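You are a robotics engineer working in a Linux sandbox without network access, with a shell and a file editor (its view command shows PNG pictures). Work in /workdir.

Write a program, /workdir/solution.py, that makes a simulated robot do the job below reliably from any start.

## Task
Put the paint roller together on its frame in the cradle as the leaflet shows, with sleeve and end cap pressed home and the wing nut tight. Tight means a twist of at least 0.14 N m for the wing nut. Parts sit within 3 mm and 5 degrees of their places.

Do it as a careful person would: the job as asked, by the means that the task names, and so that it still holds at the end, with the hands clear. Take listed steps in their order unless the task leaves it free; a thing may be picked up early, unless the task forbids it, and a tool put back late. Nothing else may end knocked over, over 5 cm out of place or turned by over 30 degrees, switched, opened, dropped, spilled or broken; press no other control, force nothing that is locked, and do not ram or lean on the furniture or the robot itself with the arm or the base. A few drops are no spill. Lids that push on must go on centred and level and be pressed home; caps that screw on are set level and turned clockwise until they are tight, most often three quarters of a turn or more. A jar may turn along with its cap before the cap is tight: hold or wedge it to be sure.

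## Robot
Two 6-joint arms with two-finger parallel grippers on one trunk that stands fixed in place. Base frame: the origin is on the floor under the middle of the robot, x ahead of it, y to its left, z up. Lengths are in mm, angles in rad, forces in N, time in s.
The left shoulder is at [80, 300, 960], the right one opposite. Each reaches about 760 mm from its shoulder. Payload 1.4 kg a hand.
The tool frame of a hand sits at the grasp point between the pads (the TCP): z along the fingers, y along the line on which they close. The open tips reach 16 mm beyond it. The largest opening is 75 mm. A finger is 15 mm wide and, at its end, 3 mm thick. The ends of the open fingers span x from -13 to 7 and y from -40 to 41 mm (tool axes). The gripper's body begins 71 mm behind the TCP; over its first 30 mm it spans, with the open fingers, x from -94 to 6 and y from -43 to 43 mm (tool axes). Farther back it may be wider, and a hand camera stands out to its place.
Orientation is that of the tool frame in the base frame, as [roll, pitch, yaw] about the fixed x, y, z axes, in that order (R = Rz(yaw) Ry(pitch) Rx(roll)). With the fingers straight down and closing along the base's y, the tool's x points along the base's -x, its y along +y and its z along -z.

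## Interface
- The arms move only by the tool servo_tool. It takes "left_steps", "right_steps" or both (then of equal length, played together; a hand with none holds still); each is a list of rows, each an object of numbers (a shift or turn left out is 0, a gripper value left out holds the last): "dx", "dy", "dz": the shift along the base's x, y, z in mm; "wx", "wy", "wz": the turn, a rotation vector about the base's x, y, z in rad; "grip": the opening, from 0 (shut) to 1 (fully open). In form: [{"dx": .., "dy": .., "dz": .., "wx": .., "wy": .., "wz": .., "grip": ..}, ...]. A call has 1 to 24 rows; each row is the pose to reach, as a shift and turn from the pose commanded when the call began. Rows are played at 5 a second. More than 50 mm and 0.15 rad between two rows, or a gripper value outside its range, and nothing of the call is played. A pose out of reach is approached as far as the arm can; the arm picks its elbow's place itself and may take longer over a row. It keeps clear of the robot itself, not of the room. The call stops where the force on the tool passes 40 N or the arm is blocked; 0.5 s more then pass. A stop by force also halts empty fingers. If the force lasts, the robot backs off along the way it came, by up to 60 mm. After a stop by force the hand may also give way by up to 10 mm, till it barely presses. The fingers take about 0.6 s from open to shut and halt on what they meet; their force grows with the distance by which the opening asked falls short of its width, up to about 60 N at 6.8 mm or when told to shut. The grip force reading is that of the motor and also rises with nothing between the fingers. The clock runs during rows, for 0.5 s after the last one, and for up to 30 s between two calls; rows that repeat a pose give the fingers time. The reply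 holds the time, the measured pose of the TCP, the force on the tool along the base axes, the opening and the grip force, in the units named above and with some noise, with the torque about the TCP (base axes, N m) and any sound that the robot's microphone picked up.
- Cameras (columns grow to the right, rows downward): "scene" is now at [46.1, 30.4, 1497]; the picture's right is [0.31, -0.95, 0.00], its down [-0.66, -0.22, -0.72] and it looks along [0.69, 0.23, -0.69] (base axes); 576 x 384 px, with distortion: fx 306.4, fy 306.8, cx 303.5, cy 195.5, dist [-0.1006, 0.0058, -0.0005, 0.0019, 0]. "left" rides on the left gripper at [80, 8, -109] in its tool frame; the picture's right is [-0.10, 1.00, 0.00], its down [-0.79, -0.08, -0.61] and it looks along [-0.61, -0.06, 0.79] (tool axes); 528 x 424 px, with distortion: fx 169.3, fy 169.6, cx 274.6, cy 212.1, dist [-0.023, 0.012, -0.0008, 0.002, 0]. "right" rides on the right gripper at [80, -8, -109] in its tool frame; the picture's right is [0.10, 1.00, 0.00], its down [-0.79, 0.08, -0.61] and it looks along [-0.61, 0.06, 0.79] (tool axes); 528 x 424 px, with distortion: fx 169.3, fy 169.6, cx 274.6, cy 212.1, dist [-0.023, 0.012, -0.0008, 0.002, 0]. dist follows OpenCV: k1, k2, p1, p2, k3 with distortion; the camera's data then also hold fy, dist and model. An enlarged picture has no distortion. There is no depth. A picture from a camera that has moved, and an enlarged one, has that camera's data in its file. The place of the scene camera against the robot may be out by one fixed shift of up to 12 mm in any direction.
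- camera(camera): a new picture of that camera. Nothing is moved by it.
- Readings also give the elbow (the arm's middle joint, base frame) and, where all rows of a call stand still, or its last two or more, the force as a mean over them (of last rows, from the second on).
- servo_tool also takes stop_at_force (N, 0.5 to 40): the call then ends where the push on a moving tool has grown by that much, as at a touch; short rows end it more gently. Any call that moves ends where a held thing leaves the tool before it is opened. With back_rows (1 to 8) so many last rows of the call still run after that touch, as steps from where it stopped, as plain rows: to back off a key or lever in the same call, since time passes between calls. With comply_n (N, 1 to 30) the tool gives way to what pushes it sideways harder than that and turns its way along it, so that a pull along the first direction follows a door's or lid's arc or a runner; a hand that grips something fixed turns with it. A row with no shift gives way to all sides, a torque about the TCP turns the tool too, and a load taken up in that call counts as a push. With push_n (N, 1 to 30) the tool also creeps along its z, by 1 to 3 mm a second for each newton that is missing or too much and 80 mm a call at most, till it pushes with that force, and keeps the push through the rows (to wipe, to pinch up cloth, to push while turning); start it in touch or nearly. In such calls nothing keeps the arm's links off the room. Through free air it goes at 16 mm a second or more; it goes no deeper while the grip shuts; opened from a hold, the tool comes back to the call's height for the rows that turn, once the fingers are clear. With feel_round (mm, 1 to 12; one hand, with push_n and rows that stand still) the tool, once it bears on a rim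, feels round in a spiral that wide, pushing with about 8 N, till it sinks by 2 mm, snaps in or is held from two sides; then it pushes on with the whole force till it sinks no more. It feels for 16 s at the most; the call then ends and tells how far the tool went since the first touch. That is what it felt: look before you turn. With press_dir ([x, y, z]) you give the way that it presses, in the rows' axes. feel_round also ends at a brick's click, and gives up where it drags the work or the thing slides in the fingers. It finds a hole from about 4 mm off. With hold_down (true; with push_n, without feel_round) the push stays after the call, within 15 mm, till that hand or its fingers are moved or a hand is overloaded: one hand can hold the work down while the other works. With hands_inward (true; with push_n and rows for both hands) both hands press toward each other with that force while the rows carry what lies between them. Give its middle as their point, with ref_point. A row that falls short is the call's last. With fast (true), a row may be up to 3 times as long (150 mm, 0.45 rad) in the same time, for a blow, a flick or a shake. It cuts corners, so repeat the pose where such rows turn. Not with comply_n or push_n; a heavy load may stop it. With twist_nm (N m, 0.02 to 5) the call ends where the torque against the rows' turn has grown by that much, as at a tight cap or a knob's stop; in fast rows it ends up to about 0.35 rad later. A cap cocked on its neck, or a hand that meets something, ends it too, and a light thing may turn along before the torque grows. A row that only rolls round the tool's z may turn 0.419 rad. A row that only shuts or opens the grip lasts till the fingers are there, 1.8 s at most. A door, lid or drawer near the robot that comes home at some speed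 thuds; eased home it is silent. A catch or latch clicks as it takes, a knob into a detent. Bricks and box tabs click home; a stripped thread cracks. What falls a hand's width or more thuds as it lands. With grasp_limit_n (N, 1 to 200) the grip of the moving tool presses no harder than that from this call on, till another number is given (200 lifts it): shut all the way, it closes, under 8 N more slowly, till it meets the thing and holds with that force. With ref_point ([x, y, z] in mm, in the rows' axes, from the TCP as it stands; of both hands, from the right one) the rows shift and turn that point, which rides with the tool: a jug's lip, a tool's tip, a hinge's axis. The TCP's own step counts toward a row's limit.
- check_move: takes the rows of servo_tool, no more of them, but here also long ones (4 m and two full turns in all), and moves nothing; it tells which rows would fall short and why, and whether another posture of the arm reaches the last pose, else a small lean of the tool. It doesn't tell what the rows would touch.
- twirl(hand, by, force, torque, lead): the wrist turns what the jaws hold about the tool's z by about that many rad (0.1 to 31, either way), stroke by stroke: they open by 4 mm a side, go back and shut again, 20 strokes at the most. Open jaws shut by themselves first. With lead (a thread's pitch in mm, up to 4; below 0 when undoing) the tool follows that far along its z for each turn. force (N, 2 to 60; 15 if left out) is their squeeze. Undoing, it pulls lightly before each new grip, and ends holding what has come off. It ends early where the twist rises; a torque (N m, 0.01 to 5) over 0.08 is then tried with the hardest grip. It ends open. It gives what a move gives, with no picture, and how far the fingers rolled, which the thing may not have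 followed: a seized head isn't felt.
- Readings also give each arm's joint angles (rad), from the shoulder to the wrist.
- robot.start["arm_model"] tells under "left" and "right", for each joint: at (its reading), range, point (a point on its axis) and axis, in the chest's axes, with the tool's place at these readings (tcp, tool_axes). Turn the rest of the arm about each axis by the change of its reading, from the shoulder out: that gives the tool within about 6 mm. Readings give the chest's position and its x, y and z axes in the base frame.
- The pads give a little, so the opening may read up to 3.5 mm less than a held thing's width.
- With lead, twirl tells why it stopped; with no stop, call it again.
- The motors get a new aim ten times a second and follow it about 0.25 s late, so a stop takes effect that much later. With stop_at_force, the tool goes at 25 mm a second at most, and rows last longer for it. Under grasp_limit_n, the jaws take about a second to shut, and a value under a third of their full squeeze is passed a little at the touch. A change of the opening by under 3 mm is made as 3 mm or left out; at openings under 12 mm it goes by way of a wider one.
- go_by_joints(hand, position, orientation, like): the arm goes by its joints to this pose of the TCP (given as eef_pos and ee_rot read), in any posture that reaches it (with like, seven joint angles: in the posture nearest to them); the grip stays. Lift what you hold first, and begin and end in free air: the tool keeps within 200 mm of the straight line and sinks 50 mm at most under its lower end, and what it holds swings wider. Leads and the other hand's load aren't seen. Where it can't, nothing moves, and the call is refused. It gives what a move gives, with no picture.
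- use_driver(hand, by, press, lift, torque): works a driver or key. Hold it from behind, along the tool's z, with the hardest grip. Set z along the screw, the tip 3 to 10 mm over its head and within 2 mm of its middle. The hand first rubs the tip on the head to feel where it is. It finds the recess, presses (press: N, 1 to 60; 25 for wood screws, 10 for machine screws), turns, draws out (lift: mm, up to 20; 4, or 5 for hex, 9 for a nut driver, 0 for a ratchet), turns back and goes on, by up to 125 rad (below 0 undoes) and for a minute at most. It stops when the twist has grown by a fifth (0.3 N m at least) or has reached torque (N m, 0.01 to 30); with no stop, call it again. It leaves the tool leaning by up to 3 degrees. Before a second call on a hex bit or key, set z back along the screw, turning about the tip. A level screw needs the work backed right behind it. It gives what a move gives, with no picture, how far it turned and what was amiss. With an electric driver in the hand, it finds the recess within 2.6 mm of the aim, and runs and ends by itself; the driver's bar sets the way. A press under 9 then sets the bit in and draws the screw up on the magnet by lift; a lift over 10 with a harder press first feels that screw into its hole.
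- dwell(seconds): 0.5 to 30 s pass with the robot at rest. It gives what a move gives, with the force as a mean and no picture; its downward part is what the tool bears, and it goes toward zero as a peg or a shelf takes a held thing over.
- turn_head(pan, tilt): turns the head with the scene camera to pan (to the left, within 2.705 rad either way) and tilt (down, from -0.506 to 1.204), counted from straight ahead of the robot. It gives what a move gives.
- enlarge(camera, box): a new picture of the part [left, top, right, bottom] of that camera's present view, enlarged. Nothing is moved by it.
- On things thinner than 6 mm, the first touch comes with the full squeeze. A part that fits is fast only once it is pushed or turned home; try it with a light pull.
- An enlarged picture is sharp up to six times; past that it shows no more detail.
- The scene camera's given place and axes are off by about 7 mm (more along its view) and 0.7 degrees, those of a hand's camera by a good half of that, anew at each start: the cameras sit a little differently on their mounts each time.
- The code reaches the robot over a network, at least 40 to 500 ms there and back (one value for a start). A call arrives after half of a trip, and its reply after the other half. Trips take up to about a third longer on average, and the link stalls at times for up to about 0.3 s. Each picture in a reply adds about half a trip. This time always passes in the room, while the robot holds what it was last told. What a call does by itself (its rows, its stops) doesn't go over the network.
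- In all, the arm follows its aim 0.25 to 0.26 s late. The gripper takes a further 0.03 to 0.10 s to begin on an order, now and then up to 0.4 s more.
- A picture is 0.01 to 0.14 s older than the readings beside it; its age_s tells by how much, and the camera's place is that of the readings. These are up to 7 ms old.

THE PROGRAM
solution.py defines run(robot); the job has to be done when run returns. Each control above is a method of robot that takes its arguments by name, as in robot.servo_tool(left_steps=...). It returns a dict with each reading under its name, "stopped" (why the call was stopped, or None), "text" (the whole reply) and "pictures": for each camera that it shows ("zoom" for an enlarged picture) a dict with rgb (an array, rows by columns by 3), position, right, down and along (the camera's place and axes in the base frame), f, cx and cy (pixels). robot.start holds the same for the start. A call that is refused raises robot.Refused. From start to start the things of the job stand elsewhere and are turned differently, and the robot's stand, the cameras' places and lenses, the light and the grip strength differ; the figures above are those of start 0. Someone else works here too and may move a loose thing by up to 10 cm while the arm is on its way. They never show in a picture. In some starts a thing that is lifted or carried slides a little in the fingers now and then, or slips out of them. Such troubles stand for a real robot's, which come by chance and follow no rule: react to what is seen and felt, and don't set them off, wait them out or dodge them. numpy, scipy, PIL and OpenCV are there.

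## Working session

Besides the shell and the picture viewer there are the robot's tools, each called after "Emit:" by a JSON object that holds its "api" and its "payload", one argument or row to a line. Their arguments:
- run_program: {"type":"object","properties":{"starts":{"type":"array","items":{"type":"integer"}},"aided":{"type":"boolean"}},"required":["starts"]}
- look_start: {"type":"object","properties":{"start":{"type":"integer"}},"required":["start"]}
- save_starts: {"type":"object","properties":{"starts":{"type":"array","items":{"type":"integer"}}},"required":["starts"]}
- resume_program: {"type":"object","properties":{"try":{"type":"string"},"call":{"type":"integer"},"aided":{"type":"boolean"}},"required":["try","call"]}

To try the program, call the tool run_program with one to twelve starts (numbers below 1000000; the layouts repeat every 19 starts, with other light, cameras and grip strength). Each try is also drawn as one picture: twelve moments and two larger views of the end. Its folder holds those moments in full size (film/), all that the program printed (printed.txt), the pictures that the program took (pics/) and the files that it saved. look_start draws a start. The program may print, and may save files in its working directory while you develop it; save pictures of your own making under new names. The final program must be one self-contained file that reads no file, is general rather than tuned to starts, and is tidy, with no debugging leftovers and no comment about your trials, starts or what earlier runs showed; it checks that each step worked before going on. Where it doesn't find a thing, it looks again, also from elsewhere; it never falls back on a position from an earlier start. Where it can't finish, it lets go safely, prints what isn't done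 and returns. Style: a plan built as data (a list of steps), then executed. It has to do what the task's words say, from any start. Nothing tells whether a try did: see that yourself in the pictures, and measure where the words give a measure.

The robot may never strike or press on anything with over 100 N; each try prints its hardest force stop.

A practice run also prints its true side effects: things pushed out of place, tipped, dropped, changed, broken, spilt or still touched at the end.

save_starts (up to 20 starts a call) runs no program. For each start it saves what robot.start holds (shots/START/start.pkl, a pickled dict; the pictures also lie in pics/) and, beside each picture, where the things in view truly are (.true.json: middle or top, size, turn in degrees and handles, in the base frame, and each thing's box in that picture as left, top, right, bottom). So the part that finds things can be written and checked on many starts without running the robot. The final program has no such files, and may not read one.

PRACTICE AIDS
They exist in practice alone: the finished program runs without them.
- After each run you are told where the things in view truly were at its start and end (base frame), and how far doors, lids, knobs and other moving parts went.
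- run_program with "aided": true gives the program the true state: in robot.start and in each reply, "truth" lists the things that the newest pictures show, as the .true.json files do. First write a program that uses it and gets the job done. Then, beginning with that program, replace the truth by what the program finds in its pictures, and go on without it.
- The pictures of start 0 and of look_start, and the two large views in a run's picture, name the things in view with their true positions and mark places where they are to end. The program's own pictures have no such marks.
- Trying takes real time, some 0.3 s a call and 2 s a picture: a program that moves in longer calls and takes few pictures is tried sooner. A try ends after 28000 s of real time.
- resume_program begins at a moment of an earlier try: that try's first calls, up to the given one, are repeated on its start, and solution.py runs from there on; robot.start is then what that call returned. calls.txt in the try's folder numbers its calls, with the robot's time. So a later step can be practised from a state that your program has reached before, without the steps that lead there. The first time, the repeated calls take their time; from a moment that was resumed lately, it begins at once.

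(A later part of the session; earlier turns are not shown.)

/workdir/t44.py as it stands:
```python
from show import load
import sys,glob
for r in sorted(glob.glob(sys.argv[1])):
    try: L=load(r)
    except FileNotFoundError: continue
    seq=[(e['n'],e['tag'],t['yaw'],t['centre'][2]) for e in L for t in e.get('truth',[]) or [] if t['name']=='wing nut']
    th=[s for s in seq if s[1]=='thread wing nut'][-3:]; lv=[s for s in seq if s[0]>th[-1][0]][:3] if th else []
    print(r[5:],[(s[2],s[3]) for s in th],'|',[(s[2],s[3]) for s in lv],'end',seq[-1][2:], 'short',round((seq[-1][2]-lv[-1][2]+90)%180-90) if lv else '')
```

```bash
cd /workdir; cat src/p9*; cat dev.py; cat build.py
```

```text
# ------------------------------------------------------------------------------------------ job

SNUG, TIGHT = 0.22, 0.4     # N m as read: more than the joints' friction, and more by over the twist asked for


def get_ready(world):
    """Lifts the hands out of the way and finds the cradle, the table and the leaflet."""
    for arm in world.arms.values():
        T = arm.tool(arm.q)
        arm.follow([arm.solve(pose((*T[:2, 3], 1000), lean(0, 20 * DEG))), home(arm)])
    for pan, tilt in ((0, 0.92), (0.15, 0.85), (-0.15, 1), (0.5, 0.8), (-0.5, 0.8)):
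        picture = world.turn_head(pan, tilt)
        if find_cradle(world, picture):
            find_table(world, picture)
            if find_leaflet(world, picture):
                return
    raise Trouble("the cradle or the leaflet isn't seen")


def calibrate(world, hand):
    """Learns an arm's errors from how its camera sees its fingers and the cradle."""
    world.see(world.shoot(hand, apply(world.place(hand), box((0, 5), (-40, 40), (-25, 16)))), hand)
    seen = 0
    for across in (X, Y, unit(X + Y), unit(X - Y)):
        if seen < 2 and watch(world, hand, apply(world.place("cradle"), (0, -50, 110)), across):
            picture = world.shoot(hand, np.vstack([corners(world, "cradle"), corners(world, "axle")]), 25)
            seen += bool(world.see(picture, "cradle") and world.see(picture, "axle"))
    park(world)
    if not seen:
        raise Trouble(f"the {hand} camera doesn't see the cradle")


def search(world, name):
    """Looks for a part from above with the hands' cameras."""
    for x, y in ((90, -80), (60, 150), (-130, 60), (-120, -220), (60, -280), (-80, 330)):
        point = apply(world.place("axle"), (x, y, 0))
        for hand in sorted(HANDS, key=lambda hand: norm(world.arms[hand].base - point)):
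            if watch(world, hand, point):
                picture = world.shoot(hand)
                world.see(picture, "cradle")
                find_parts(world, picture, [name], patience=4)
                park(world)
                if name in world.values:
                    return
    raise Trouble(f"the {name} isn't seen")


def locate(world, name):
    """Finds a part that isn't mounted: on the table, else on the axle, else where the scene camera can't see it."""
    survey(world)
    if name not in world.values and measure(world, name, ["scene"], anywhere=True) is None:
        search(world, name)
    if name in world.tops and abs(world.place(name)[:3, 2] @ world.tops[name]) < 0.7:
        del world.tops[name]


def move_aside(world, name):
    """Sets a part down in the open."""
    grasp, place, stage = choose(world, name, aside=True)
    pick(world, name, grasp, place)
    set_down(world, name, stage)


def make_room(world):
    """Moves into the open each part that the growing roller would put out of reach."""
    for turn_, name in enumerate(PARTS):
        with contextlib.suppress(Trouble):
            if name not in world.values:
                locate(world, name)
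        if world.parents.get(name, "axle") is None:
            with world.supposing():
                for earlier in list(PARTS)[:turn_]:
                    world.put(earlier, "axle", pose(Z * PARTS[earlier].seat), np.zeros(6))
                later = ease(world, name)
            if later < 0.2 and ease(world, name) > later + 0.1:
                move_aside(world, name)
                survey(world)


def fetch(world, name, fitness=None):
    """Takes up a part with a hold that suits its use, after clearing its way or setting it down anew if need be."""
    for _ in range(5):
        locate(world, name)
        if world.parents[name] == "axle":
            return
        if name == SLEEVE and name not in world.tops and fitness is None:
            find_top(world)
        elif not reaches(world, name):
            move_aside(world, in_the_way(world, name))
        else:
            grasp, place, stage = choose(world, name, fitness)
            pick(world, name, grasp, place)
            if stage is None:
                return
            set_down(world, name, stage)
    raise Trouble(f"no hold on the {name} suits its use")


def stand(world, name):
    """Has a part stand on end in the open."""
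    for _ in range(3):
        locate(world, name)
        spots = free_spots(world, name)
        if world.place(name)[2, 2] > 0.9 and any(norm(world.place(name)[:3, 3] - spot) < 60 for spot in spots):
            return
        puts = reaches(world, name, pose(spots[0]))
        fetch(world, name, lambda grasp: puts[grasp][0] - 0.2 if grasp in puts else -np.inf)
        if world.grasps[name] not in puts:
            raise Trouble(f"the {name} has turned in the fingers")
        set_down(world, name, puts[world.grasps[name]][1])
    raise Trouble(f"the {name} doesn't stand")


def find_top(world):
    """Finds the sleeve's top end, which alone has a catch for the end cap: laid in there, the cap stays proud."""
    if SLEEVE not in world.tops:
        stand(world, SLEEVE)
        fetch(world, CAP, lambda grasp: mounting(world, CAP, grasp, SLEEVE)[0])
        world.tops[SLEEVE] = Z if try_cap(world) > 0.85 else -Z
    if world.parents.get(CAP) == SLEEVE:
        survey(world)
        move_aside(world, CAP)


def mount(world, name):
    """Puts a part on the axle."""
    part, cameras = PARTS[name], []
    if world.parents.get(name) != "axle":
        fetch(world, name)
    if world.parents[name] in HANDS:
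        cameras = thread(world, name)[1:]
        leave(world, name)
    elif on_axle(world, name)[1] > part.seat + part.snug + 3 and not part.winged:
        cameras = nudge_down(world, name)
    if measure(world, name, cameras + ["scene"]) is None or on_axle(world, name)[1] > part.seat + part.snug + 3:
        world.forget(name)
        raise Trouble(f"the {name} isn't down on the axle")


def nudge_down(world, name):
    """Pushes lightly on a part that has stuck on its way down the axle."""
    hand, cameras = touch(world, name, 2 * PARTS[name].radius - 8)
    world.arms[hand].push(-8 * Z, TIP)
    clear_axle(world, hand)
    return cameras


def press(world, name, width):
    """Presses a part with two fingertips, this far apart, harder each time till it snaps and is seen to be down."""
    hand, cameras = touch(world, name, width)
    for force in (16, 21, 26, 31):
        world.arms[hand].push(-force * Z, TIP)
        height = measure(world, name, cameras[::-1])
        if height is None or height < 2.2 and world.heard("snap"):
            break
        nod(world, hand, TABLE + PARTS[name].seat + PARTS[name].height + height - apply(world.place(hand), TIP)[2] - 5)
    clear_axle(world, hand)
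    height = measure(world, name, cameras + ["scene"])
    if height is None or height > 2.5:
        raise Trouble(f"the {name} isn't home")
    if not world.heard("snap"):
        world.doubts.append(f"the {name} is down, but wasn't heard to snap home")


def tighten(world):
    """Runs the wing nut down by quarter turns, held by its tips and by its sides in turn, and makes it tight."""
    if world.parents.get(NUT) != "axle":
        mount(world, NUT)
    hand, tilt, low, high = swivel(world)
    middle = (low + high) / 2
    park(world, [other(hand)])
    travel(world, hand, world.joints(hand, pose(Z * 45) @ spanner(world, middle, tilt)), SPAN)
    height, down = find_nut(world, hand), False
    steer(world, hand, spanner(world, middle, tilt))
    for _ in range(60):
        yaw = yaw_of(world.values[NUT])
        if down:
            # Fingers that close at a slant to the wings bear on them squarely, and can't slip off.
            starts = np.linspace(low + 25 * DEG, high, 30)
            slants = (yaw + 90 * DEG - starts) % np.pi
            best = np.argmin(np.abs(slants - 35 * DEG) + 0.2 * np.abs(starts - middle))
            start, slant = starts[best], slants[best]
            end = max(start - np.clip(90 * DEG - slant, 10 * DEG, 40 * DEG), low - 10 * DEG)
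            manner = 25 if 25 * DEG < slant < 60 * DEG else 40, 7 * DEG, TIGHT
        else:
            start = high - (high - yaw) % (90 * DEG)
            end = max(high - (100 if abs(wrap(start - yaw, np.pi)) < 0.1 else 115) * DEG, low)
            manner = (40, 11 * DEG, SNUG) if height < 0.8 else (15,)
        twist, swept, turned, height = stroke(world, hand, tilt, start, end, *manner)
        if down and twist > TIGHT and turned < 12 * DEG:
            rise(world, hand, 50)
            return
        down = height < 2 and (twist > SNUG or turned < max(swept - 35 * DEG, swept / 2))
    raise Trouble(f"the {NUT} doesn't come tight")


def inspect(world):
    """Takes the hands clear and sees that the parts which show are at their places."""
    park(world)
    for name in (SLEEVE, CAP, "bush", NUT):
        height = measure(world, name, ["scene"])
        if height is not None and abs(height) > 3:
            raise Trouble(f"the {name} is {height:.0f} mm off its place")


def recover(world):
    """Leaves a held part on the axle or on the table, and takes the empty hands into the open."""
    if world.table is None:
        return
    for hand, arm in world.arms.items():
        for name in world.children(hand):
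            arm.grip(PARTS[name].squeeze)
            if not holding(world, name):
                world.forget(name)
                world.tops.pop(name, None)
            elif started(world, name):
                leave(world, name)
            else:
                withdraw(world, hand)
                put_back(world, name)
        if arm.squeeze > 3:
            arm.fingers(arm.width + 16, rows=3)
        withdraw(world, hand)
    park(world)


def let_go(world):
    """Lowers whatever is still held onto what is under it, and opens the fingers."""
    for hand, arm in world.arms.items():
        for name in world.children(hand):
            qs = headroom(world, hand, TABLE - corners(world, name)[:, 2].min())
            with contextlib.suppress(Trouble):
                arm.follow(qs[:1 + np.argmin(np.r_[clearance(world, hand, qs) > 5, False])], 0.2)
            world.forget(name)
            arm.fingers(arm.width + 16, rows=3)


PLAN = [
    (get_ready,),
    (calibrate, "left"),
    (calibrate, "right"),
    (make_room,),
    (mount, "hub"),
    (mount, "spacer tube"),
    (find_top,),
    (mount, SLEEVE),
    (press, SLEEVE, 42),
    (mount, CAP),
    (press, CAP, 24),
    (mount, "bush"),
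    (mount, NUT),
    (tighten,),
    (inspect,),
]


def execute(world, plan, attempts=8):
    """Does the steps in their order, each anew after a mishap of any kind.  Gives those that aren't done."""
    for done, (step, *details) in enumerate(plan):
        world.tried.clear()
        for attempt in range(attempts):
            try:
                if attempt:
                    recover(world)
                step(world, *details)
                break
            except Exception as mishap:
                print(f"{step.__name__}: {mishap}")
        else:
            for way_out in (recover, let_go, recover):
                    way_out(world)
            return plan[done:]
    return []


def run(robot):
    world = World(robot)
    undone = execute(world, PLAN)
    for step, *details in undone:
        print("Not done:", step.__name__, *details[:1])
    for doubt in world.doubts:
        print("Not sure:", doubt)
    if not undone and not world.doubts:
        print("The roller is assembled and its wing nut is tight.")
import pickle, time, traceback, sys
np.set_printoptions(precision=2, suppress=True, linewidth=170)
NOTES=[]
def note(*a):
    NOTES.append(f'[{len(REC.log)+REC.base} t{REC.clock:.0f}] '+' '.join(f'{x:.2f}' if isinstance(x,float) else str(x) for x in a))
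class Recorder:
    def __init__(s, robot): s.r=robot; s.start=robot.start; s.Refused=robot.Refused; s.log=[]; s.tag=''; s.clock=0; s.truth={}; s.base=0; s.states={}
    def __getattr__(s, name):
        f=getattr(s.r,name)
        def call(**k):
            try: r=f(**k)
            except s.Refused as e: note('REFUSED',name,e); raise
            s.clock=r.get('clock',s.clock)
            for t in r.get('truth',[]) or []: s.truth[t['name']]=t
            e=dict(r,name=name,args=k,tag=s.tag,n=len(s.log)+1+s.base,fits=[],pictures=r.get('pictures',{}) if name in('camera','enlarge') else {})
            if name=='servo_tool': e['aim']={h:a.aim for h,a in W.arms.items()}
            s.log.append(e); e['pictures']={c:dict(p) for c,p in e['pictures'].items()}
            for old in [x for x in s.log if x['pictures']][-16:-14]:
                if old['n']>12:
                    for p in old['pictures'].values(): p['rgb']=None
            if r.get('stopped'): note('STOP',r['stopped'])
            if r.get('heard'): note('HEARD',r['heard'])
            return r
        return call
def _pack(x): return (x.hand,tuple(vars(x.hold).values()),x.tilt,'G') if isinstance(x,Grasp) else x
def _unpack(x): return Grasp(x[0],Hold(*x[1]),x[2]) if isinstance(x,tuple) and x[-1:]==('G',) else x
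def state(w):
    return dict(grasps={k:_pack(g) for k,g in w.grasps.items()},cov=w.cov.astype(np.float64),values=dict(w.values),parents=dict(w.parents),mounts=w.mounts,table=w.table,extra={k:v for k,v in vars(w).items() if k not in('cov','values','parents','mounts','table','robot','arms','lenses','blocks','grasps','tried')},
      arms={h:{k:(v.copy() if hasattr(v,'copy') else v) for k,v in vars(a).items() if k not in('robot','both')} for h,a in w.arms.items()},lenses={c:dict(size=l.size,f=l.f,c=l.c,dist=l.dist) for c,l in w.lenses.items()})
def restore(robot,s):
    w=World.__new__(World); w.robot=robot; w.blocks={n:slice(6*i,6*i+6) for i,n in enumerate(World.NAMES)}; w.arms={}; w.lenses={}
    for k in('cov','values','parents','mounts','table'): setattr(w,k,s[k])
    vars(w).update(dict(dict(tops={},doubts=[]),**s['extra']),tried=[]); w.grasps={k:_unpack(g) for k,g in s.get('grasps',{}).items()}
    if len(w.cov)<6*len(World.NAMES): w.cov=np.pad(w.cov,(0,6*len(World.NAMES)-len(w.cov)))
    for h,d in s['arms'].items(): a=w.arms[h]=Arm.__new__(Arm); vars(a).update(dict(dict(astray=False,heard='',kicks=np.full((2,6),1.5),sign=np.array([-1,1,1,1,-1,-1.]) if h=='left' else np.ones(6),zero=np.array([0,0,-.2403,.24,1.5708*(1 if h=='left' else -1),0])),**d),robot=robot,both=w.arms)
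    for c,d in s['lenses'].items(): l=w.lenses[c]=Picture.__new__(Picture); vars(l).update(d)
    return w
_init=World.__init__
def _i(s,r):
    global W; W=s; _init(s,r)
World.__init__=_i
_match=World.match
def _m(s,pic,name,g):
    f=_match(s,pic,name,g)
    if f is not None and len(f.outline)>=15 and f.merit>-9:
        gg,ss=f.outline.edges(2); e=[e for e in REC.log if any(p['rgb'] is pic.rgb for p in e['pictures'].values())]
        if e: e[-1]['fits'].append(dict(name=name,support=f.support,merit=f.merit,px=f.outline.pixels.astype(np.float32),good=(np.abs(gg)<1)&(ss>.4),nudge=f.nudge,T=f.outline.T))
    return f
World.match=_m
_see=World.see
def _s(s,pic,name,*a,**k):
    r=_see(s,pic,name,*a,**k)
    if r is False and (name=='stack' or s.parents.get(name)!='axle' and name!='axle'): note('  unseen',name,pic.camera)
    return r
World.see=_s
def _short(x):
    if isinstance(x,Grasp): return f'{x.hand[0]}/{x.hold.station}{"" if x.hold.plain else "*"}/{x.tilt/DEG:.0f}'
    if isinstance(x,(tuple,list)): return '('+','.join(map(_short,x))+')'
    if isinstance(x,np.ndarray): return 'T'+str(x[:3,3].round()) if x.shape==(4,4) else str(x.round(2))
    return f'{x:.2f}' if isinstance(x,float) else str(x)
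def _trace(n,keep):
    f=globals()[n]
    @functools.wraps(f)
    def g(w,*a,**k):
        old=REC.tag
        if keep: REC.tag=n+' '+' '.join(x for x in a[:1] if isinstance(x,str)); REC.states[len(REC.log)+REC.base,n]=pickle.dumps((state(w),[_pack(x) for x in a])); note('>',n,_short(a))
        try: r=f(w,*a,**k)
        except Exception as e:
            if not hasattr(e,'said'): e.said=1; note('TROUBLE',e if isinstance(e,Trouble) else traceback.format_exc())
            raise
        finally: REC.tag=old
        if n=='look_at_work': T=w.between('axle',a[1])[0]; note('   at',T[:3,3],'lean',T[:2,2]/DEG,'w',w.arms[a[0][0]].width if a[0][0] in HANDS else '')
        elif n=='stroke': e=[e for e in REC.log if e['name']=='servo_tool'][-2]; note(f'   stroke {a[2]/DEG:.0f}>{a[3]/DEG:.0f} F{a[4]} tz {r[0]} swept {r[1]/DEG:.0f} turned {r[2]/DEG:.0f} h {r[3]:.1f} w',e[a[0]+'_width'],'yaw',round(yaw_of(w.values[NUT])/DEG%180),'true',REC.truth.get('wing nut',{}).get('yaw'))
        elif n=='measure' and (REC.tag.startswith('tighten') or not REC.tag) and r is not None: pass
        elif n=='try_cap': note('   PROUD',r,w.values[CAP][:3,3],w.values[CAP][:2,2]/DEG,'truth tilt',REC.truth.get('roller sleeve',{}).get('tilt'))
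        elif n=='pick': note('   held',offset(inv(a[1].tool),w.values[a[0]])*[1,1,1,57,57,57],'w',w.arms[a[1].hand].width)
        elif r is not None and n!='survey': note('   ',n,'=',_short(r))
        return r
    globals()[n]=g; return f,g
_map=dict([_trace(n,True) for n in 'get_ready calibrate mount survey pick set_down thread leave press make_room find_top stand try_cap search nudge_down move_aside put_back tighten inspect recover'.split() if n in globals()]+[_trace(n,False) for n in 'choose measure look_at_work stroke swivel ease'.split() if n in globals()])
PLAN=[(_map.get(s[0],s[0]),*s[1:]) for s in PLAN]
_run=run
def run(robot):
    global REC,W
    REC=Recorder(robot); t0=time.time()
    try:
        if 'SAVED' in globals():
            import base64,zlib
            S=pickle.loads(zlib.decompress(base64.b64decode(SAVED))); key=min(S,key=lambda k:norm(S[k][0]-np.r_[robot.start['left_eef_pos'],robot.start['right_eef_pos']]))
            st,args=pickle.loads(S[key][1]); W=restore(REC,st); REC.base=key[1]
            args=[_unpack(x) for x in args]
            if 'resumed' in globals(): resumed(W,*args)
            else: execute(W,PLAN[[(s[0].__name__,*s[1:2]) for s in PLAN].index((key[2],*args[:1])):])
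        else: _run(REC)
    except Exception: print(''.join(traceback.format_exc().splitlines(True)[-5:])); note(traceback.format_exc())
    finally:
        pickle.dump(dict(start=dict(robot.start),log=REC.log,states=REC.states),open('log.pkl','wb')); open('notes.txt','w').write('\n'.join(NOTES)+'\n')
        print('calls',len(REC.log),'pics',sum(bool(e['pictures']) for e in REC.log),'clock',REC.clock,'real',round(time.time()-t0))
"""python3 build.py final | dev [extra files] [run_dir:call:step ...] -> solution.py"""
import sys,glob,pickle,zlib,base64,numpy as np
s=''.join(open(p).read() for p in sorted(glob.glob('src/p*.py')))
if sys.argv[1]!='final':
    S={}
    for a in sys.argv[2:]:
        if ':' not in a: s+='\n\n'+open(a).read()+'\n'; continue
        r,n,step=a.split(':'); D=pickle.load(open(f'runs/{r}/log.pkl','rb')); e=[e for e in D['log'] if e['n']<=int(n) and 'left_eef_pos' in e][-1]
        S[r,int(n),step]=(np.r_[e['left_eef_pos'],e['right_eef_pos']],D['states'][int(n),step])
    if S: s+='\nSAVED=%r\n'%base64.b64encode(zlib.compress(pickle.dumps(S)))
    s+='\n'+open('dev.py').read()
open('solution.py','w').write(s); compile(s,'solution.py','exec'); print(len(s.splitlines()),'lines')
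```

```bash
cd /workdir; python3 t44.py 'runs/049_*'; for k in 71; do echo == $k; cat runs/049_start$k/notes.txt | cut -c1-200 | head -120; done; cat show.py; cat lib.py
```

```text
049_start58 [(126.0, 943.0), (126.0, 943.0), (126.0, 943.0)] | [(126.0, 943.0), (126.0, 943.0), (126.0, 943.0)] end (126.0, 936.0) short 0
049_start59 [(120.0, 943.0), (120.0, 943.0), (120.0, 943.0)] | [(120.0, 943.0), (120.0, 943.0), (120.0, 943.0)] end (120.0, 936.0) short 0
049_start60 [(126.0, 943.0), (126.0, 943.0), (126.0, 943.0)] | [(126.0, 943.0), (126.0, 943.0), (126.0, 943.0)] end (126.0, 936.0) short 0
049_start62 [] | [] end (107.0, 749.0) short 
049_start64 [(121.0, 943.0), (121.0, 943.0), (121.0, 943.0)] | [(121.0, 943.0), (121.0, 943.0), (121.0, 943.0)] end (121.0, 936.0) short 0
049_start65 [(119.0, 943.0), (119.0, 943.0), (119.0, 943.0)] | [(119.0, 943.0), (119.0, 943.0), (119.0, 943.0)] end (120.0, 936.0) short 1
049_start67 [(130.0, 943.0), (130.0, 943.0), (130.0, 943.0)] | [(130.0, 943.0), (130.0, 943.0), (130.0, 943.0)] end (130.0, 936.0) short 0
049_start68 [] | [] end (-1.0, 749.0) short 
049_start71 [] | [] end (96.0, 749.0) short 
049_start72 [] | [] end (-169.0, 749.0) short 
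049_start73 [(58.0, 943.0), (58.0, 943.0), (58.0, 943.0)] | [(58.0, 943.0), (58.0, 943.0), (58.0, 943.0)] end (58.0, 936.0) short 0
049_start76 [(123.0, 943.0), (123.0, 943.0), (123.0, 943.0)] | [(123.0, 943.0), (123.0, 943.0), (123.0, 943.0)] end (125.0, 936.0) short 2
== 71
[0 t0] > get_ready ()
[8 t9] > calibrate (left)
[16 t31] > calibrate (right)
[22 t45] > make_room ()
[22 t45] > survey ()
[32 t45]     ease = 0.55
[32 t45]     ease = 0.43
[32 t45]     ease = 0.52
[32 t45]     ease = 0.55
[32 t45]     ease = 0.46
[32 t45]     ease = 0.24
[32 t45] > mount (hub)
[32 t45] > survey ()
[33 t45]     choose = (l/19.5/48,T[389.  57. 740.],None)
[33 t45] > pick (hub,l/19.5/48,T[389.  57. 740.])
[44 t104]    held [ 0.83 -0.11  0.56 -0.36 -0.62  0.56] w 36.40
[44 t104] > thread (hub)
[50 t113]    at [ -0.98   1.47 221.23] lean [0.46 0.12] w 36.40
[53 t116]    at [  0.67   0.62 210.71] lean [-0.03  0.21] w 36.40
[58 t121]    at [ -0.04   0.01 198.13] lean [ 1.24 -0.2 ] w 36.40
[61 t124]    at [ -0.35   0.47 178.25] lean [ 3.33 -1.  ] w 36.40
[62 t130]     thread = (left,right)
[62 t130] > leave (hub)
[66 t134]     measure = -0.24
[66 t134] > mount (spacer tube)
[66 t134] > survey ()
[69 t144]     choose = (l/52/88,T[310.  40. 751.],None)
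[69 t144] > pick (spacer tube,l/52/88,T[310.  40. 751.])
[71 t151]   unseen spacer tube left
[71 t151]   unseen spacer tube left
[71 t151] TROUBLE the spacer tube isn't where it was
[71 t151] > recover ()
[72 t157] > mount (spacer tube)
[72 t157] > survey ()
[73 t157]     choose = (r/52/88,T[311. -31. 751.],None)
[73 t157] > pick (spacer tube,r/52/88,T[311. -31. 751.])
[75 t164]   unseen spacer tube right
[75 t164]   unseen spacer tube right
[75 t164] TROUBLE the spacer tube isn't where it was
[75 t164] > recover ()
[76 t169] > mount (spacer tube)
[76 t169] > survey ()
[77 t169]     choose = (l/52/76,T[310.  40. 751.],None)
[77 t169] > pick (spacer tube,l/52/76,T[310.  40. 751.])
[79 t176]   unseen spacer tube left
[79 t176]   unseen spacer tube left
[79 t176] TROUBLE the spacer tube isn't where it was
[79 t176] > recover ()
[80 t182] > mount (spacer tube)
[80 t182] > survey ()
[81 t182]     choose = (l/70/88,T[310.  40. 751.],None)
[81 t182] > pick (spacer tube,l/70/88,T[310.  40. 751.])
[83 t189]   unseen spacer tube left
[83 t189]   unseen spacer tube left
[83 t189] TROUBLE the spacer tube isn't where it was
[83 t189] > recover ()
[84 t195] > mount (spacer tube)
[84 t195] > survey ()
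[85 t195]     choose = (r/52/76,T[311. -31. 751.],None)
[85 t195] > pick (spacer tube,r/52/76,T[311. -31. 751.])
[87 t202]   unseen spacer tube right
[87 t202]   unseen spacer tube right
[87 t202] TROUBLE the spacer tube isn't where it was
[87 t202] > recover ()
[88 t208] > mount (spacer tube)
[88 t208] > survey ()
[89 t208]     choose = (r/70/88,T[311. -31. 751.],None)
[89 t208] > pick (spacer tube,r/70/88,T[311. -31. 751.])
[91 t215]   unseen spacer tube right
[91 t215]   unseen spacer tube right
[91 t215] TROUBLE the spacer tube isn't where it was
[91 t215] > recover ()
[92 t220] > mount (spacer tube)
[92 t220] > survey ()
[93 t220]     choose = (l/52/88,T[309.  41. 751.],None)
[93 t220] > pick (spacer tube,l/52/88,T[309.  41. 751.])
[95 t227]   unseen spacer tube left
[95 t227]   unseen spacer tube left
[95 t227] TROUBLE the spacer tube isn't where it was
[95 t227] > recover ()
[96 t233] > mount (spacer tube)
[96 t233] > survey ()
[97 t233]     choose = (l/40/88,T[309.  41. 751.],None)
[97 t233] > pick (spacer tube,l/40/88,T[309.  41. 751.])
[99 t240]   unseen spacer tube left
[99 t240]   unseen spacer tube left
[99 t240] TROUBLE the spacer tube isn't where it was
[99 t240] > recover ()
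[100 t246] > recover ()
"""show.py 'runs/012_*' 'tagregex or n1-n2,n3' out cols scale [slice]"""
import sys,pickle,re,glob
from PIL import Image, ImageDraw
def sheet(ims,out,cols=3,scale=1.0):
    w=int(max(i.width for _,i in ims)*scale);h=int(max(i.height for _,i in ims)*scale)
    W=Image.new('RGB',(w*cols,h*((len(ims)+cols-1)//cols)))
    for k,(t,im) in enumerate(ims):
        if scale!=1: im=im.resize((int(im.width*scale),int(im.height*scale)),Image.LANCZOS)
        ImageDraw.Draw(im).text((3,3),t,fill=(255,0,255))
        W.paste(im,((k%cols)*w,(k//cols)*h))
    W.save(out)
def load(r):
    L=pickle.load(open(r+'/log.pkl','rb')); L=L['log'] if isinstance(L,dict) else L
    name_pics(r,L)
    return L
def name_pics(r,L):
    fs=sorted(glob.glob(r+'/pics/*.png'),key=lambda f:int(f.split('/')[-1].split('_')[0]))[3:]
    for e,f in zip([e for e in L if e['pictures']],fs): e['file']=f
def rgb_of(e):
    import numpy as np
    p=list(e['pictures'].values())[0]['rgb']
    return p if p is not None else np.array(Image.open(e['file']).convert('RGB'))
def drawn(r,e,marks=True):
    im=Image.fromarray(rgb_of(e)); d=ImageDraw.Draw(im); t=f"{r.split('start')[-1]}: {e['n']} {e['tag']} {e['args']['camera']}"
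    for f in e.get('fits',[]):
        t+=f"\n{f['name']} {f['support']:.2f} {f['merit']:.2f}"
        for (u,v),g in zip(f['px'],f['good']):
            if marks: d.rectangle([u-.5,v-.5,u+.5,v+.5],fill=(0,255,0) if g else (255,0,0))
    return t,im
if __name__=='__main__':
    sel=sys.argv[2]
    ok=(lambda e:any(int(p.split('-')[0])<=e['n']<=int(p.split('-')[-1]) for p in sel.split(','))) if sel[0].isdigit() else (lambda e:re.fullmatch(sel,e['tag']+' '+e['args']['camera']))
    a=sys.argv[6] if len(sys.argv)>6 else ':'
    ims=[drawn(r,e,len(sys.argv)<8) for r in sorted(glob.glob(sys.argv[1])) for e in eval('L[%s]'%a,dict(L=[e for e in load(r) if e['pictures'] and ok(e)]))]
    sheet(ims,sys.argv[3],int(sys.argv[4]),float(sys.argv[5]))
import glob as _g
for _p in sorted(_g.glob('/workdir/src/p*.py')): exec(compile(open(_p).read(),_p,'exec'))
import pickle,sys,json,time
from PIL import Image, ImageDraw
from show import sheet
np.set_printoptions(precision=2,suppress=True,linewidth=170)
def start_of(st): return pickle.load(open(f'/workdir/shots/{st%19}/start.pkl','rb'))
def truth_of(st):
    t=json.load(open(f'/workdir/shots/{st%19}/pics/000_scene.true.json')); t=t if isinstance(t,list) else t['things']
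    return {x['name']:x for x in t}
class Still:
    def __init__(s,start): s.start=start
from show import load,rgb_of,name_pics
TN={'hub':'roller hub','spacer tube':'spacer tube','sleeve':'roller sleeve','end cap':'roller end cap','bush':'brass bush','wing nut':'wing nut'}
def drawfit(fit,txt=''):
    o=fit.outline; im=Image.fromarray(o.picture.rgb); d=ImageDraw.Draw(im)
    if len(o):
        g,s=o.edges(2)
        for (u,v),gg,ss in zip(o.pixels,g,s): d.rectangle([u-.4,v-.4,u+.4,v+.4],fill=(0,255,0) if abs(gg)<1 and ss>.4 else (255,0,0))
    d.text((3,15),f'{fit.name} {fit.support:.2f} m {fit.merit:.2f} {txt}',fill=(255,0,255)); return im
def picof(e):
    cam=e['args']['camera']; return Picture(cam,dict(e['pictures']['zoom' if e['name']=='enlarge' else cam],rgb=rgb_of(e)))
def world_at(r,n):
    """saved world at or before call n, with the arms as read at n"""
    D=pickle.load(open(f'/workdir/runs/{r}/log.pkl','rb')); key=max([k for k in D['states'] if k[0]<=n],key=lambda k:k[0]); st,args=pickle.loads(D['states'][key])
    src=open('/workdir/dev.py').read(); exec(src[src.index('def _pack'):src.index('_init=')],globals())
    name_pics(f'/workdir/runs/{r}',D['log'])
    w=restore(Still(D['start']),st); e=[e for e in D['log'] if e['n']<=n and 'left_eef_pos' in e][-1]
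    for a in w.arms.values(): a.read(e)
    return w,D
```

```bash
cd /workdir; for k in 62; do echo == $k; cat runs/049_start$k/notes.txt | cut -c1-220 | head -150; done
```

```text
== 62
[0 t0] > get_ready ()
[8 t10] > calibrate (left)
[16 t31] > calibrate (right)
[22 t45] > make_room ()
[22 t45] > survey ()
[30 t45]     ease = 0.55
[30 t45]     ease = 0.55
[30 t45]     ease = -0.01
[30 t45]     ease = -0.28
[30 t45]     ease = 0.55
[30 t45]     ease = 0.47
[30 t45]     ease = 0.41
[30 t45] > mount (hub)
[30 t45] > survey ()
[31 t45]     choose = (l/19.5/12,T[546. 245. 740.],T[443.   4. 740.])
[31 t45] > pick (hub,l/19.5/12,T[546. 245. 740.])
[43 t96]    held [-0.06 -0.21  1.44 -0.76  0.53 -0.1 ] w 36.30
[43 t96] > set_down (hub,T[443.   4. 740.])
[52 t111] > survey ()
[55 t116]     choose = (r/19.5/48,T[437.   5. 740.],None)
[55 t116] > pick (hub,r/19.5/48,T[437.   5. 740.])
[68 t138]    held [-1.2   0.19 -0.26  0.08  0.84  0.25] w 36.30
[68 t138] > thread (hub)
[69 t142] STOP stopped in row 10 (right hand): the held thing left the tool; the commanded pose is now the measured one
[69 t142] HEARD thud
[69 t142] TROUBLE stopped in row 10 (right hand): the held thing left the tool; the commanded pose is now the measured one
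[69 t142] > recover ()
[73 t151] > mount (hub)
[73 t151] > survey ()
[85 t151]   unseen hub scene
[85 t151] > search (hub)
[89 t176]     choose = (r/3/140,T[535. -52. 767.],T[432.  -2. 765.])
[89 t176] > pick (hub,r/3/140,T[535. -52. 767.])
[100 t195]    held [-0.34  0.16 -0.08  2.17  1.1  -0.26] w 48.00
[100 t195] > set_down (hub,T[432.  -2. 765.])
[109 t209] > survey ()
[112 t214]     choose = (l/3/140,T[482.  23. 764.],T[437.  15. 765.])
[112 t214] > pick (hub,l/3/140,T[482.  23. 764.])
[127 t242]    held [-0.73  0.14 -0.15  0.3  -0.32  0.4 ] w 48.40
[127 t242] > set_down (hub,T[437.  15. 765.])
[136 t260] > survey ()
[139 t264]     choose = (r/3/140,T[457. -41. 764.],T[ 431. -326.  765.])
[139 t264] > pick (hub,r/3/140,T[457. -41. 764.])
[145 t289]   unseen hub right
[145 t289]   unseen hub right
[145 t289] TROUBLE the hub has moved
[145 t289] > recover ()
[148 t298] > mount (hub)
[148 t298] > survey ()
[149 t298]   unseen hub scene
[150 t298]   unseen hub scene
[150 t298]   unseen hub scene
[151 t298]     choose = (l/3/140,T[ 423. -117.  764.],T[432. 190. 765.])
[151 t298] > pick (hub,l/3/140,T[ 423. -117.  764.])
[164 t333]    held [ 0.81 -0.1   0.33 -0.45  1.36  0.47] w 47.20
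[164 t333] > set_down (hub,T[432. 190. 765.])
[174 t352] > survey ()
[177 t356]     choose = (l/3/-128,T[482. 158. 764.],T[437. 174. 765.])
[177 t356] > pick (hub,l/3/-128,T[482. 158. 764.])
[190 t386]    held [-0.5   0.02 -0.92  0.1  -0.98 -0.18] w 49.10
[190 t386] > set_down (hub,T[437. 174. 765.])
[201 t407] > survey ()
[205 t414]     choose = (r/3/-128,T[461. 218. 764.],T[ 437. -315.  765.])
[205 t414] > pick (hub,r/3/-128,T[461. 218. 764.])
[221 t451] STOP stopped in row 6 (right hand): the held thing left the tool; the commanded pose is now the measured one
[221 t451] TROUBLE stopped in row 6 (right hand): the held thing left the tool; the commanded pose is now the measured one
[221 t451] > recover ()
[226 t462] > mount (hub)
[226 t462] > survey ()
[228 t462]     choose = (l/3/140,T[453. 223. 764.],T[432. 190. 765.])
[228 t462] > pick (hub,l/3/140,T[453. 223. 764.])
[240 t492]    held [ 0.05  0.04  0.12 -0.23  1.08 -0.05] w 48.40
[240 t492] > set_down (hub,T[432. 190. 765.])
[245 t501]   unseen hub left
[246 t504] STOP stopped in row 6 (left hand): the held thing left the tool; the commanded pose is now the measured one
[246 t504] TROUBLE stopped in row 6 (left hand): the held thing left the tool; the commanded pose is now the measured one
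[246 t504] > recover ()
[252 t515] > mount (hub)
[252 t515] > survey ()
[254 t515]     choose = (l/3/-128,T[473. 167. 764.],T[437. 174. 765.])
[254 t515] > pick (hub,l/3/-128,T[473. 167. 764.])
[267 t545]    held [ 0.27  0.04  0.06 -0.02 -0.7  -0.22] w 47.60
[267 t545] > set_down (hub,T[437. 174. 765.])
[278 t566] > survey ()
[282 t573]     choose = (r/3/-128,T[468. 216. 764.],T[432.  10. 765.])
[282 t573] > pick (hub,r/3/-128,T[468. 216. 764.])
[297 t607]    held [-0.09  0.12  0.54 -0.57 -0.05 -0.23] w 49.10
[297 t607] > set_down (hub,T[432.  10. 765.])
[307 t626] > survey ()
[311 t634]     choose = (r/3/140,T[471. -13. 764.],T[ 431. -326.  765.])
[311 t634] > pick (hub,r/3/140,T[471. -13. 764.])
[332 t677]    held [-1.3  -0.02 -1.18 -0.55 -0.29  0.31] w 47.20
[332 t677] > set_down (hub,T[ 431. -326.  765.])
[342 t696] > survey ()
[345 t700]     choose = (r/3/-128,T[ 486. -317.  764.],T[432.  10. 765.])
[345 t700] > pick (hub,r/3/-128,T[ 486. -317.  764.])
[356 t726]    held [ 0.14  0.18 -0.22  0.41 -1.11 -0.47] w 48.80
[356 t726] > set_down (hub,T[432.  10. 765.])
[367 t748] > survey ()
[371 t756]     choose = (r/3/140,T[475. -10. 764.],T[ 431. -326.  765.])
[371 t756] > pick (hub,r/3/140,T[475. -10. 764.])
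[387 t794]    held [-0.43  0.09 -0.12 -0.18 -0.69 -0.69] w 48.40
[387 t794] > set_down (hub,T[ 431. -326.  765.])
[398 t816] TROUBLE no hold on the hub suits its use
[398 t816] > recover ()
[399 t819] > mount (hub)
[399 t819] > survey ()
[411 t819]   unseen hub scene
[411 t819] > search (hub)
[422 t859]     choose = (r/3/-128,T[ 480. -332.  764.],T[432.  10. 765.])
[422 t859] > pick (hub,r/3/-128,T[ 480. -332.  764.])
[435 t886]    held [ 0.04  0.17  1.04  0.24 -1.38  0.26] w 48.40
[435 t886] > set_down (hub,T[432.  10. 765.])
[448 t910] > survey ()
[452 t919]     choose = (l/3/140,T[475. -10. 764.],T[432.  10. 765.])
[452 t919] > pick (hub,l/3/140,T[475. -10. 764.])
[469 t955]    held [-0.58  0.07 -0.32  0.24 -0.33 -0.62] w 48.80
[469 t955] > set_down (hub,T[432.  10. 765.])
[478 t973] > survey ()
[481 t977]     choose = (l/3/-128,T[477. -15. 764.],T[437. 174. 765.])
[481 t977] > pick (hub,l/3/-128,T[477. -15. 764.])
[496 t1009]    held [ 0.21  0.04 -0.09  0.    0.49 -0.75] w 47.60
[496 t1009] > set_down (hub,T[437. 174. 765.])
[506 t1029] > survey ()
[510 t1036]     choose = (l/3/140,T[472. 219. 764.],T[432.  10. 765.])
[510 t1036] > pick (hub,l/3/140,T[472. 219. 764.])
[522 t1065]    held [0.81 0.07 0.99 0.1  1.05 0.31] w 49.10
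[522 t1065] > set_down (hub,T[432.  10. 765.])
[531 t1082] > survey ()
[534 t1086]     choose = (r/3/140,T[476. -13. 764.],T[ 431. -326.  765.])
[534 t1086] > pick (hub,r/3/140,T[476. -13. 764.])
[551 t1122]    held [ 0.03 -0.04 -0.95 -0.33 -0.61 -0.79] w 47.60
[551 t1122] > set_down (hub,T[ 431. -326.  765.])
[561 t1142] TROUBLE no hold on the hub suits its use
[561 t1142] > recover ()
[562 t1145] > mount (hub)
[562 t1145] > survey ()
[574 t1145]   unseen hub scene
[574 t1145] > search (hub)
[585 t1185]     choose = (r/3/-128,T[ 474. -302.  764.],T[432.  10. 765.])
[585 t1185] > pick (hub,r/3/-128,T[ 474. -302.  764.])
[598 t1212]    held [-0.16  0.17  0.49 -0.11 -0.91 -0.08] w 48.40
[598 t1212] > set_down (hub,T[432.  10. 765.])
[608 t1232] > survey ()
[612 t1241]     choose = (l/3/-128,T[483. -13. 764.],T[437. 174. 765.])
[612 t1241] > pick (hub,l/3/-128,T[483. -13. 764.])
[625 t1272] STOP stopped in row 6 (left hand): the held thing left the tool; the commanded pose is now the measured one
[625 t1272] TROUBLE stopped in row 6 (left hand): the held thing left the tool; the commanded pose is now the measured one
[625 t1272] > recover ()
[629 t1281] > mount (hub)
```

```bash
cd /workdir; python3 show.py runs/049_start71 '22-32,66-71' v/m1.png 4 0.75; for k in 68 72; do echo == $k; grep -n "" runs/049_start$k/notes.txt | cut -c1-200 | sed -n '/try_cap/,$p' | head -50; done
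```

```text
== 68
56:[174 t292] > try_cap ()
57:[198 t320]    PROUD 0.20 [-0.07 -0.08 86.2 ] [-0.36  0.18] truth tilt 180
58:[198 t320] > survey ()
59:[201 t328] > move_aside (end cap)
60:[201 t328]     choose = (r/24/88,T[445. 275. 827.],T[ 431. -176.  763.])
61:[201 t328] > pick (end cap,r/24/88,T[445. 275. 827.])
62:[222 t361]    held [ 1.51 -0.39 -2.19 -1.01 -1.81  0.08] w 45.00
63:[222 t361] > set_down (end cap,T[ 431. -176.  763.])
64:[232 t379] > mount (sleeve)
65:[232 t379] > survey ()
66:[242 t383]     choose = (l/60/132,T[445. 276. 840.],T[394.  64. 768.])
67:[242 t383] > pick (sleeve,l/60/132,T[445. 276. 840.])
68:[253 t416]    held [-0.41  0.26  0.4   0.32  1.77 -0.58] w 54.70
69:[253 t416] > set_down (sleeve,T[394.  64. 768.])
70:[263 t435] > survey ()
71:[276 t439]     choose = (l/60/92,T[388.  63. 768.],None)
72:[276 t439] > pick (sleeve,l/60/92,T[388.  63. 768.])
73:[287 t472]    held [ 0.52 -0.26  0.21 -0.31 -0.94 -0.06] w 54.60
74:[287 t472] > thread (sleeve)
75:[294 t485]    at [  0.01   1.62 216.58] lean [ 1.5  -0.25] w 54.60
76:[297 t490]    at [-1.75  2.4  85.45] lean [ 1.05 -0.44] w 54.60
77:[302 t495]    at [-1.75 -1.72 79.97] lean [ 1.53 -0.02] w 54.60
78:[307 t500]    at [ 0.04  1.31 81.53] lean [ 1.06 -0.59] w 54.60
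79:[310 t502]    at [-0.44  0.03 81.49] lean [ 1.21 -0.29] w 54.60
80:[313 t505]    at [-0.55  0.12 73.31] lean [ 1.13 -0.01] w 54.60
81:[313 t505]     thread = (left,right)
82:[313 t505] > leave (sleeve)
83:[317 t510]     measure = 10.21
84:[317 t510] > press (sleeve,42)
85:[322 t516]    at [-0.39 -0.04 72.91] lean [1.33 0.44] w 42.60
86:[325 t520]    at [-0.42 -0.18 72.88] lean [1.34 0.51] w 42.60
87:[333 t528]    at [-0.41 -0.25 72.88] lean [1.34 0.54] w 42.60
88:[335 t533] HEARD snap
89:[337 t533]     measure = 0.14
90:[341 t536]     measure = -0.17
91:[341 t536] > mount (end cap)
92:[341 t536] > survey ()
93:[355 t547]   unseen end cap scene
94:[355 t547] > search (end cap)
95:[428 t737] TROUBLE the end cap isn't seen
96:[428 t737] > recover ()
97:[428 t737] > mount (end cap)
98:[428 t737] > survey ()
99:[440 t737]   unseen end cap scene
100:[440 t737] > search (end cap)
101:[514 t925] TROUBLE the end cap isn't seen
102:[514 t925] > recover ()
103:[514 t925] > mount (end cap)
104:[514 t925] > survey ()
105:[525 t925]   unseen end cap scene
== 72
56:[199 t357] > try_cap ()
57:[224 t390]    PROUD 0.25 [-0.03  0.09 86.25] [-0.09  0.19] truth tilt 180
58:[224 t390] > survey ()
59:[227 t398] > move_aside (end cap)
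60:[227 t398]     choose = (r/24/88,T[455. 128. 826.],T[ 417. -323.  763.])
61:[227 t398] > pick (end cap,r/24/88,T[455. 128. 826.])
62:[243 t429]    held [ 0.61 -0.19 -0.86 -0.78 -1.69  0.56] w 43.00
63:[243 t429] > set_down (end cap,T[ 417. -323.  763.])
64:[252 t447] > mount (sleeve)
65:[252 t447] > survey ()
66:[264 t450]     choose = (l/60/132,T[455. 127. 840.],T[410. 127. 768.])
67:[264 t450] > pick (sleeve,l/60/132,T[455. 127. 840.])
68:[282 t500]    held [ 0.63  0.2  -0.34  0.21  0.73  0.3 ] w 55.60
69:[282 t500] > set_down (sleeve,T[410. 127. 768.])
70:[293 t522] > survey ()
71:[306 t526]     choose = (l/60/88,T[405. 130. 768.],None)
72:[306 t526] > pick (sleeve,l/60/88,T[405. 130. 768.])
73:[308 t553]   unseen sleeve left
74:[308 t553]   unseen sleeve left
75:[308 t553] TROUBLE the sleeve isn't where it was
76:[308 t553] > recover ()
77:[310 t559] > mount (sleeve)
78:[310 t559] > survey ()
79:[311 t559]   unseen sleeve scene
80:[312 t559]   unseen sleeve scene
81:[312 t559]   unseen sleeve scene
82:[323 t559]     choose = (l/60/96,T[490. 130. 768.],None)
83:[323 t559] > pick (sleeve,l/60/96,T[490. 130. 768.])
84:[339 t604]    held [-1.57  0.63 -0.83  0.47 -1.09  0.21] w 54.90
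85:[339 t604] > thread (sleeve)
86:[346 t618]    at [ -3.41  -2.92 216.26] lean [ 1.28 -0.29] w 54.90
87:[349 t624]    at [-2.36  0.42 87.4 ] lean [ 1.03 -0.47] w 54.90
88:[354 t629]    at [-0.28  1.65 81.52] lean [ 1.26 -1.02] w 54.90
89:[362 t639]    at [-0.65  0.78 80.22] lean [ 1.82 -1.07] w 54.90
90:[365 t643]    at [-0.89  0.69 73.75] lean [ 1.86 -0.9 ] w 54.90
91:[365 t643]     thread = (left,right)
92:[365 t643] > leave (sleeve)
93:[369 t648]     measure = 9.79
94:[369 t648] > press (sleeve,42)
95:[376 t664]    at [-0.06  0.22 72.8 ] lean [ 2.12 -1.43] w 41.90
96:[379 t668]    at [-0.08  0.28 72.85] lean [ 2.12 -1.47] w 41.90
97:[386 t676]    at [-0.07  0.27 72.86] lean [ 2.12 -1.46] w 41.90
98:[389 t679]    at [-0.07  0.24 72.84] lean [ 2.13 -1.45] w 41.90
99:[391 t685] HEARD snap
100:[393 t685]     measure = -0.07
101:[397 t688]     measure = -0.01
102:[397 t688] > mount (end cap)
103:[397 t688] > survey ()
104:[411 t700]   unseen end cap scene
105:[411 t700] > search (end cap)
```

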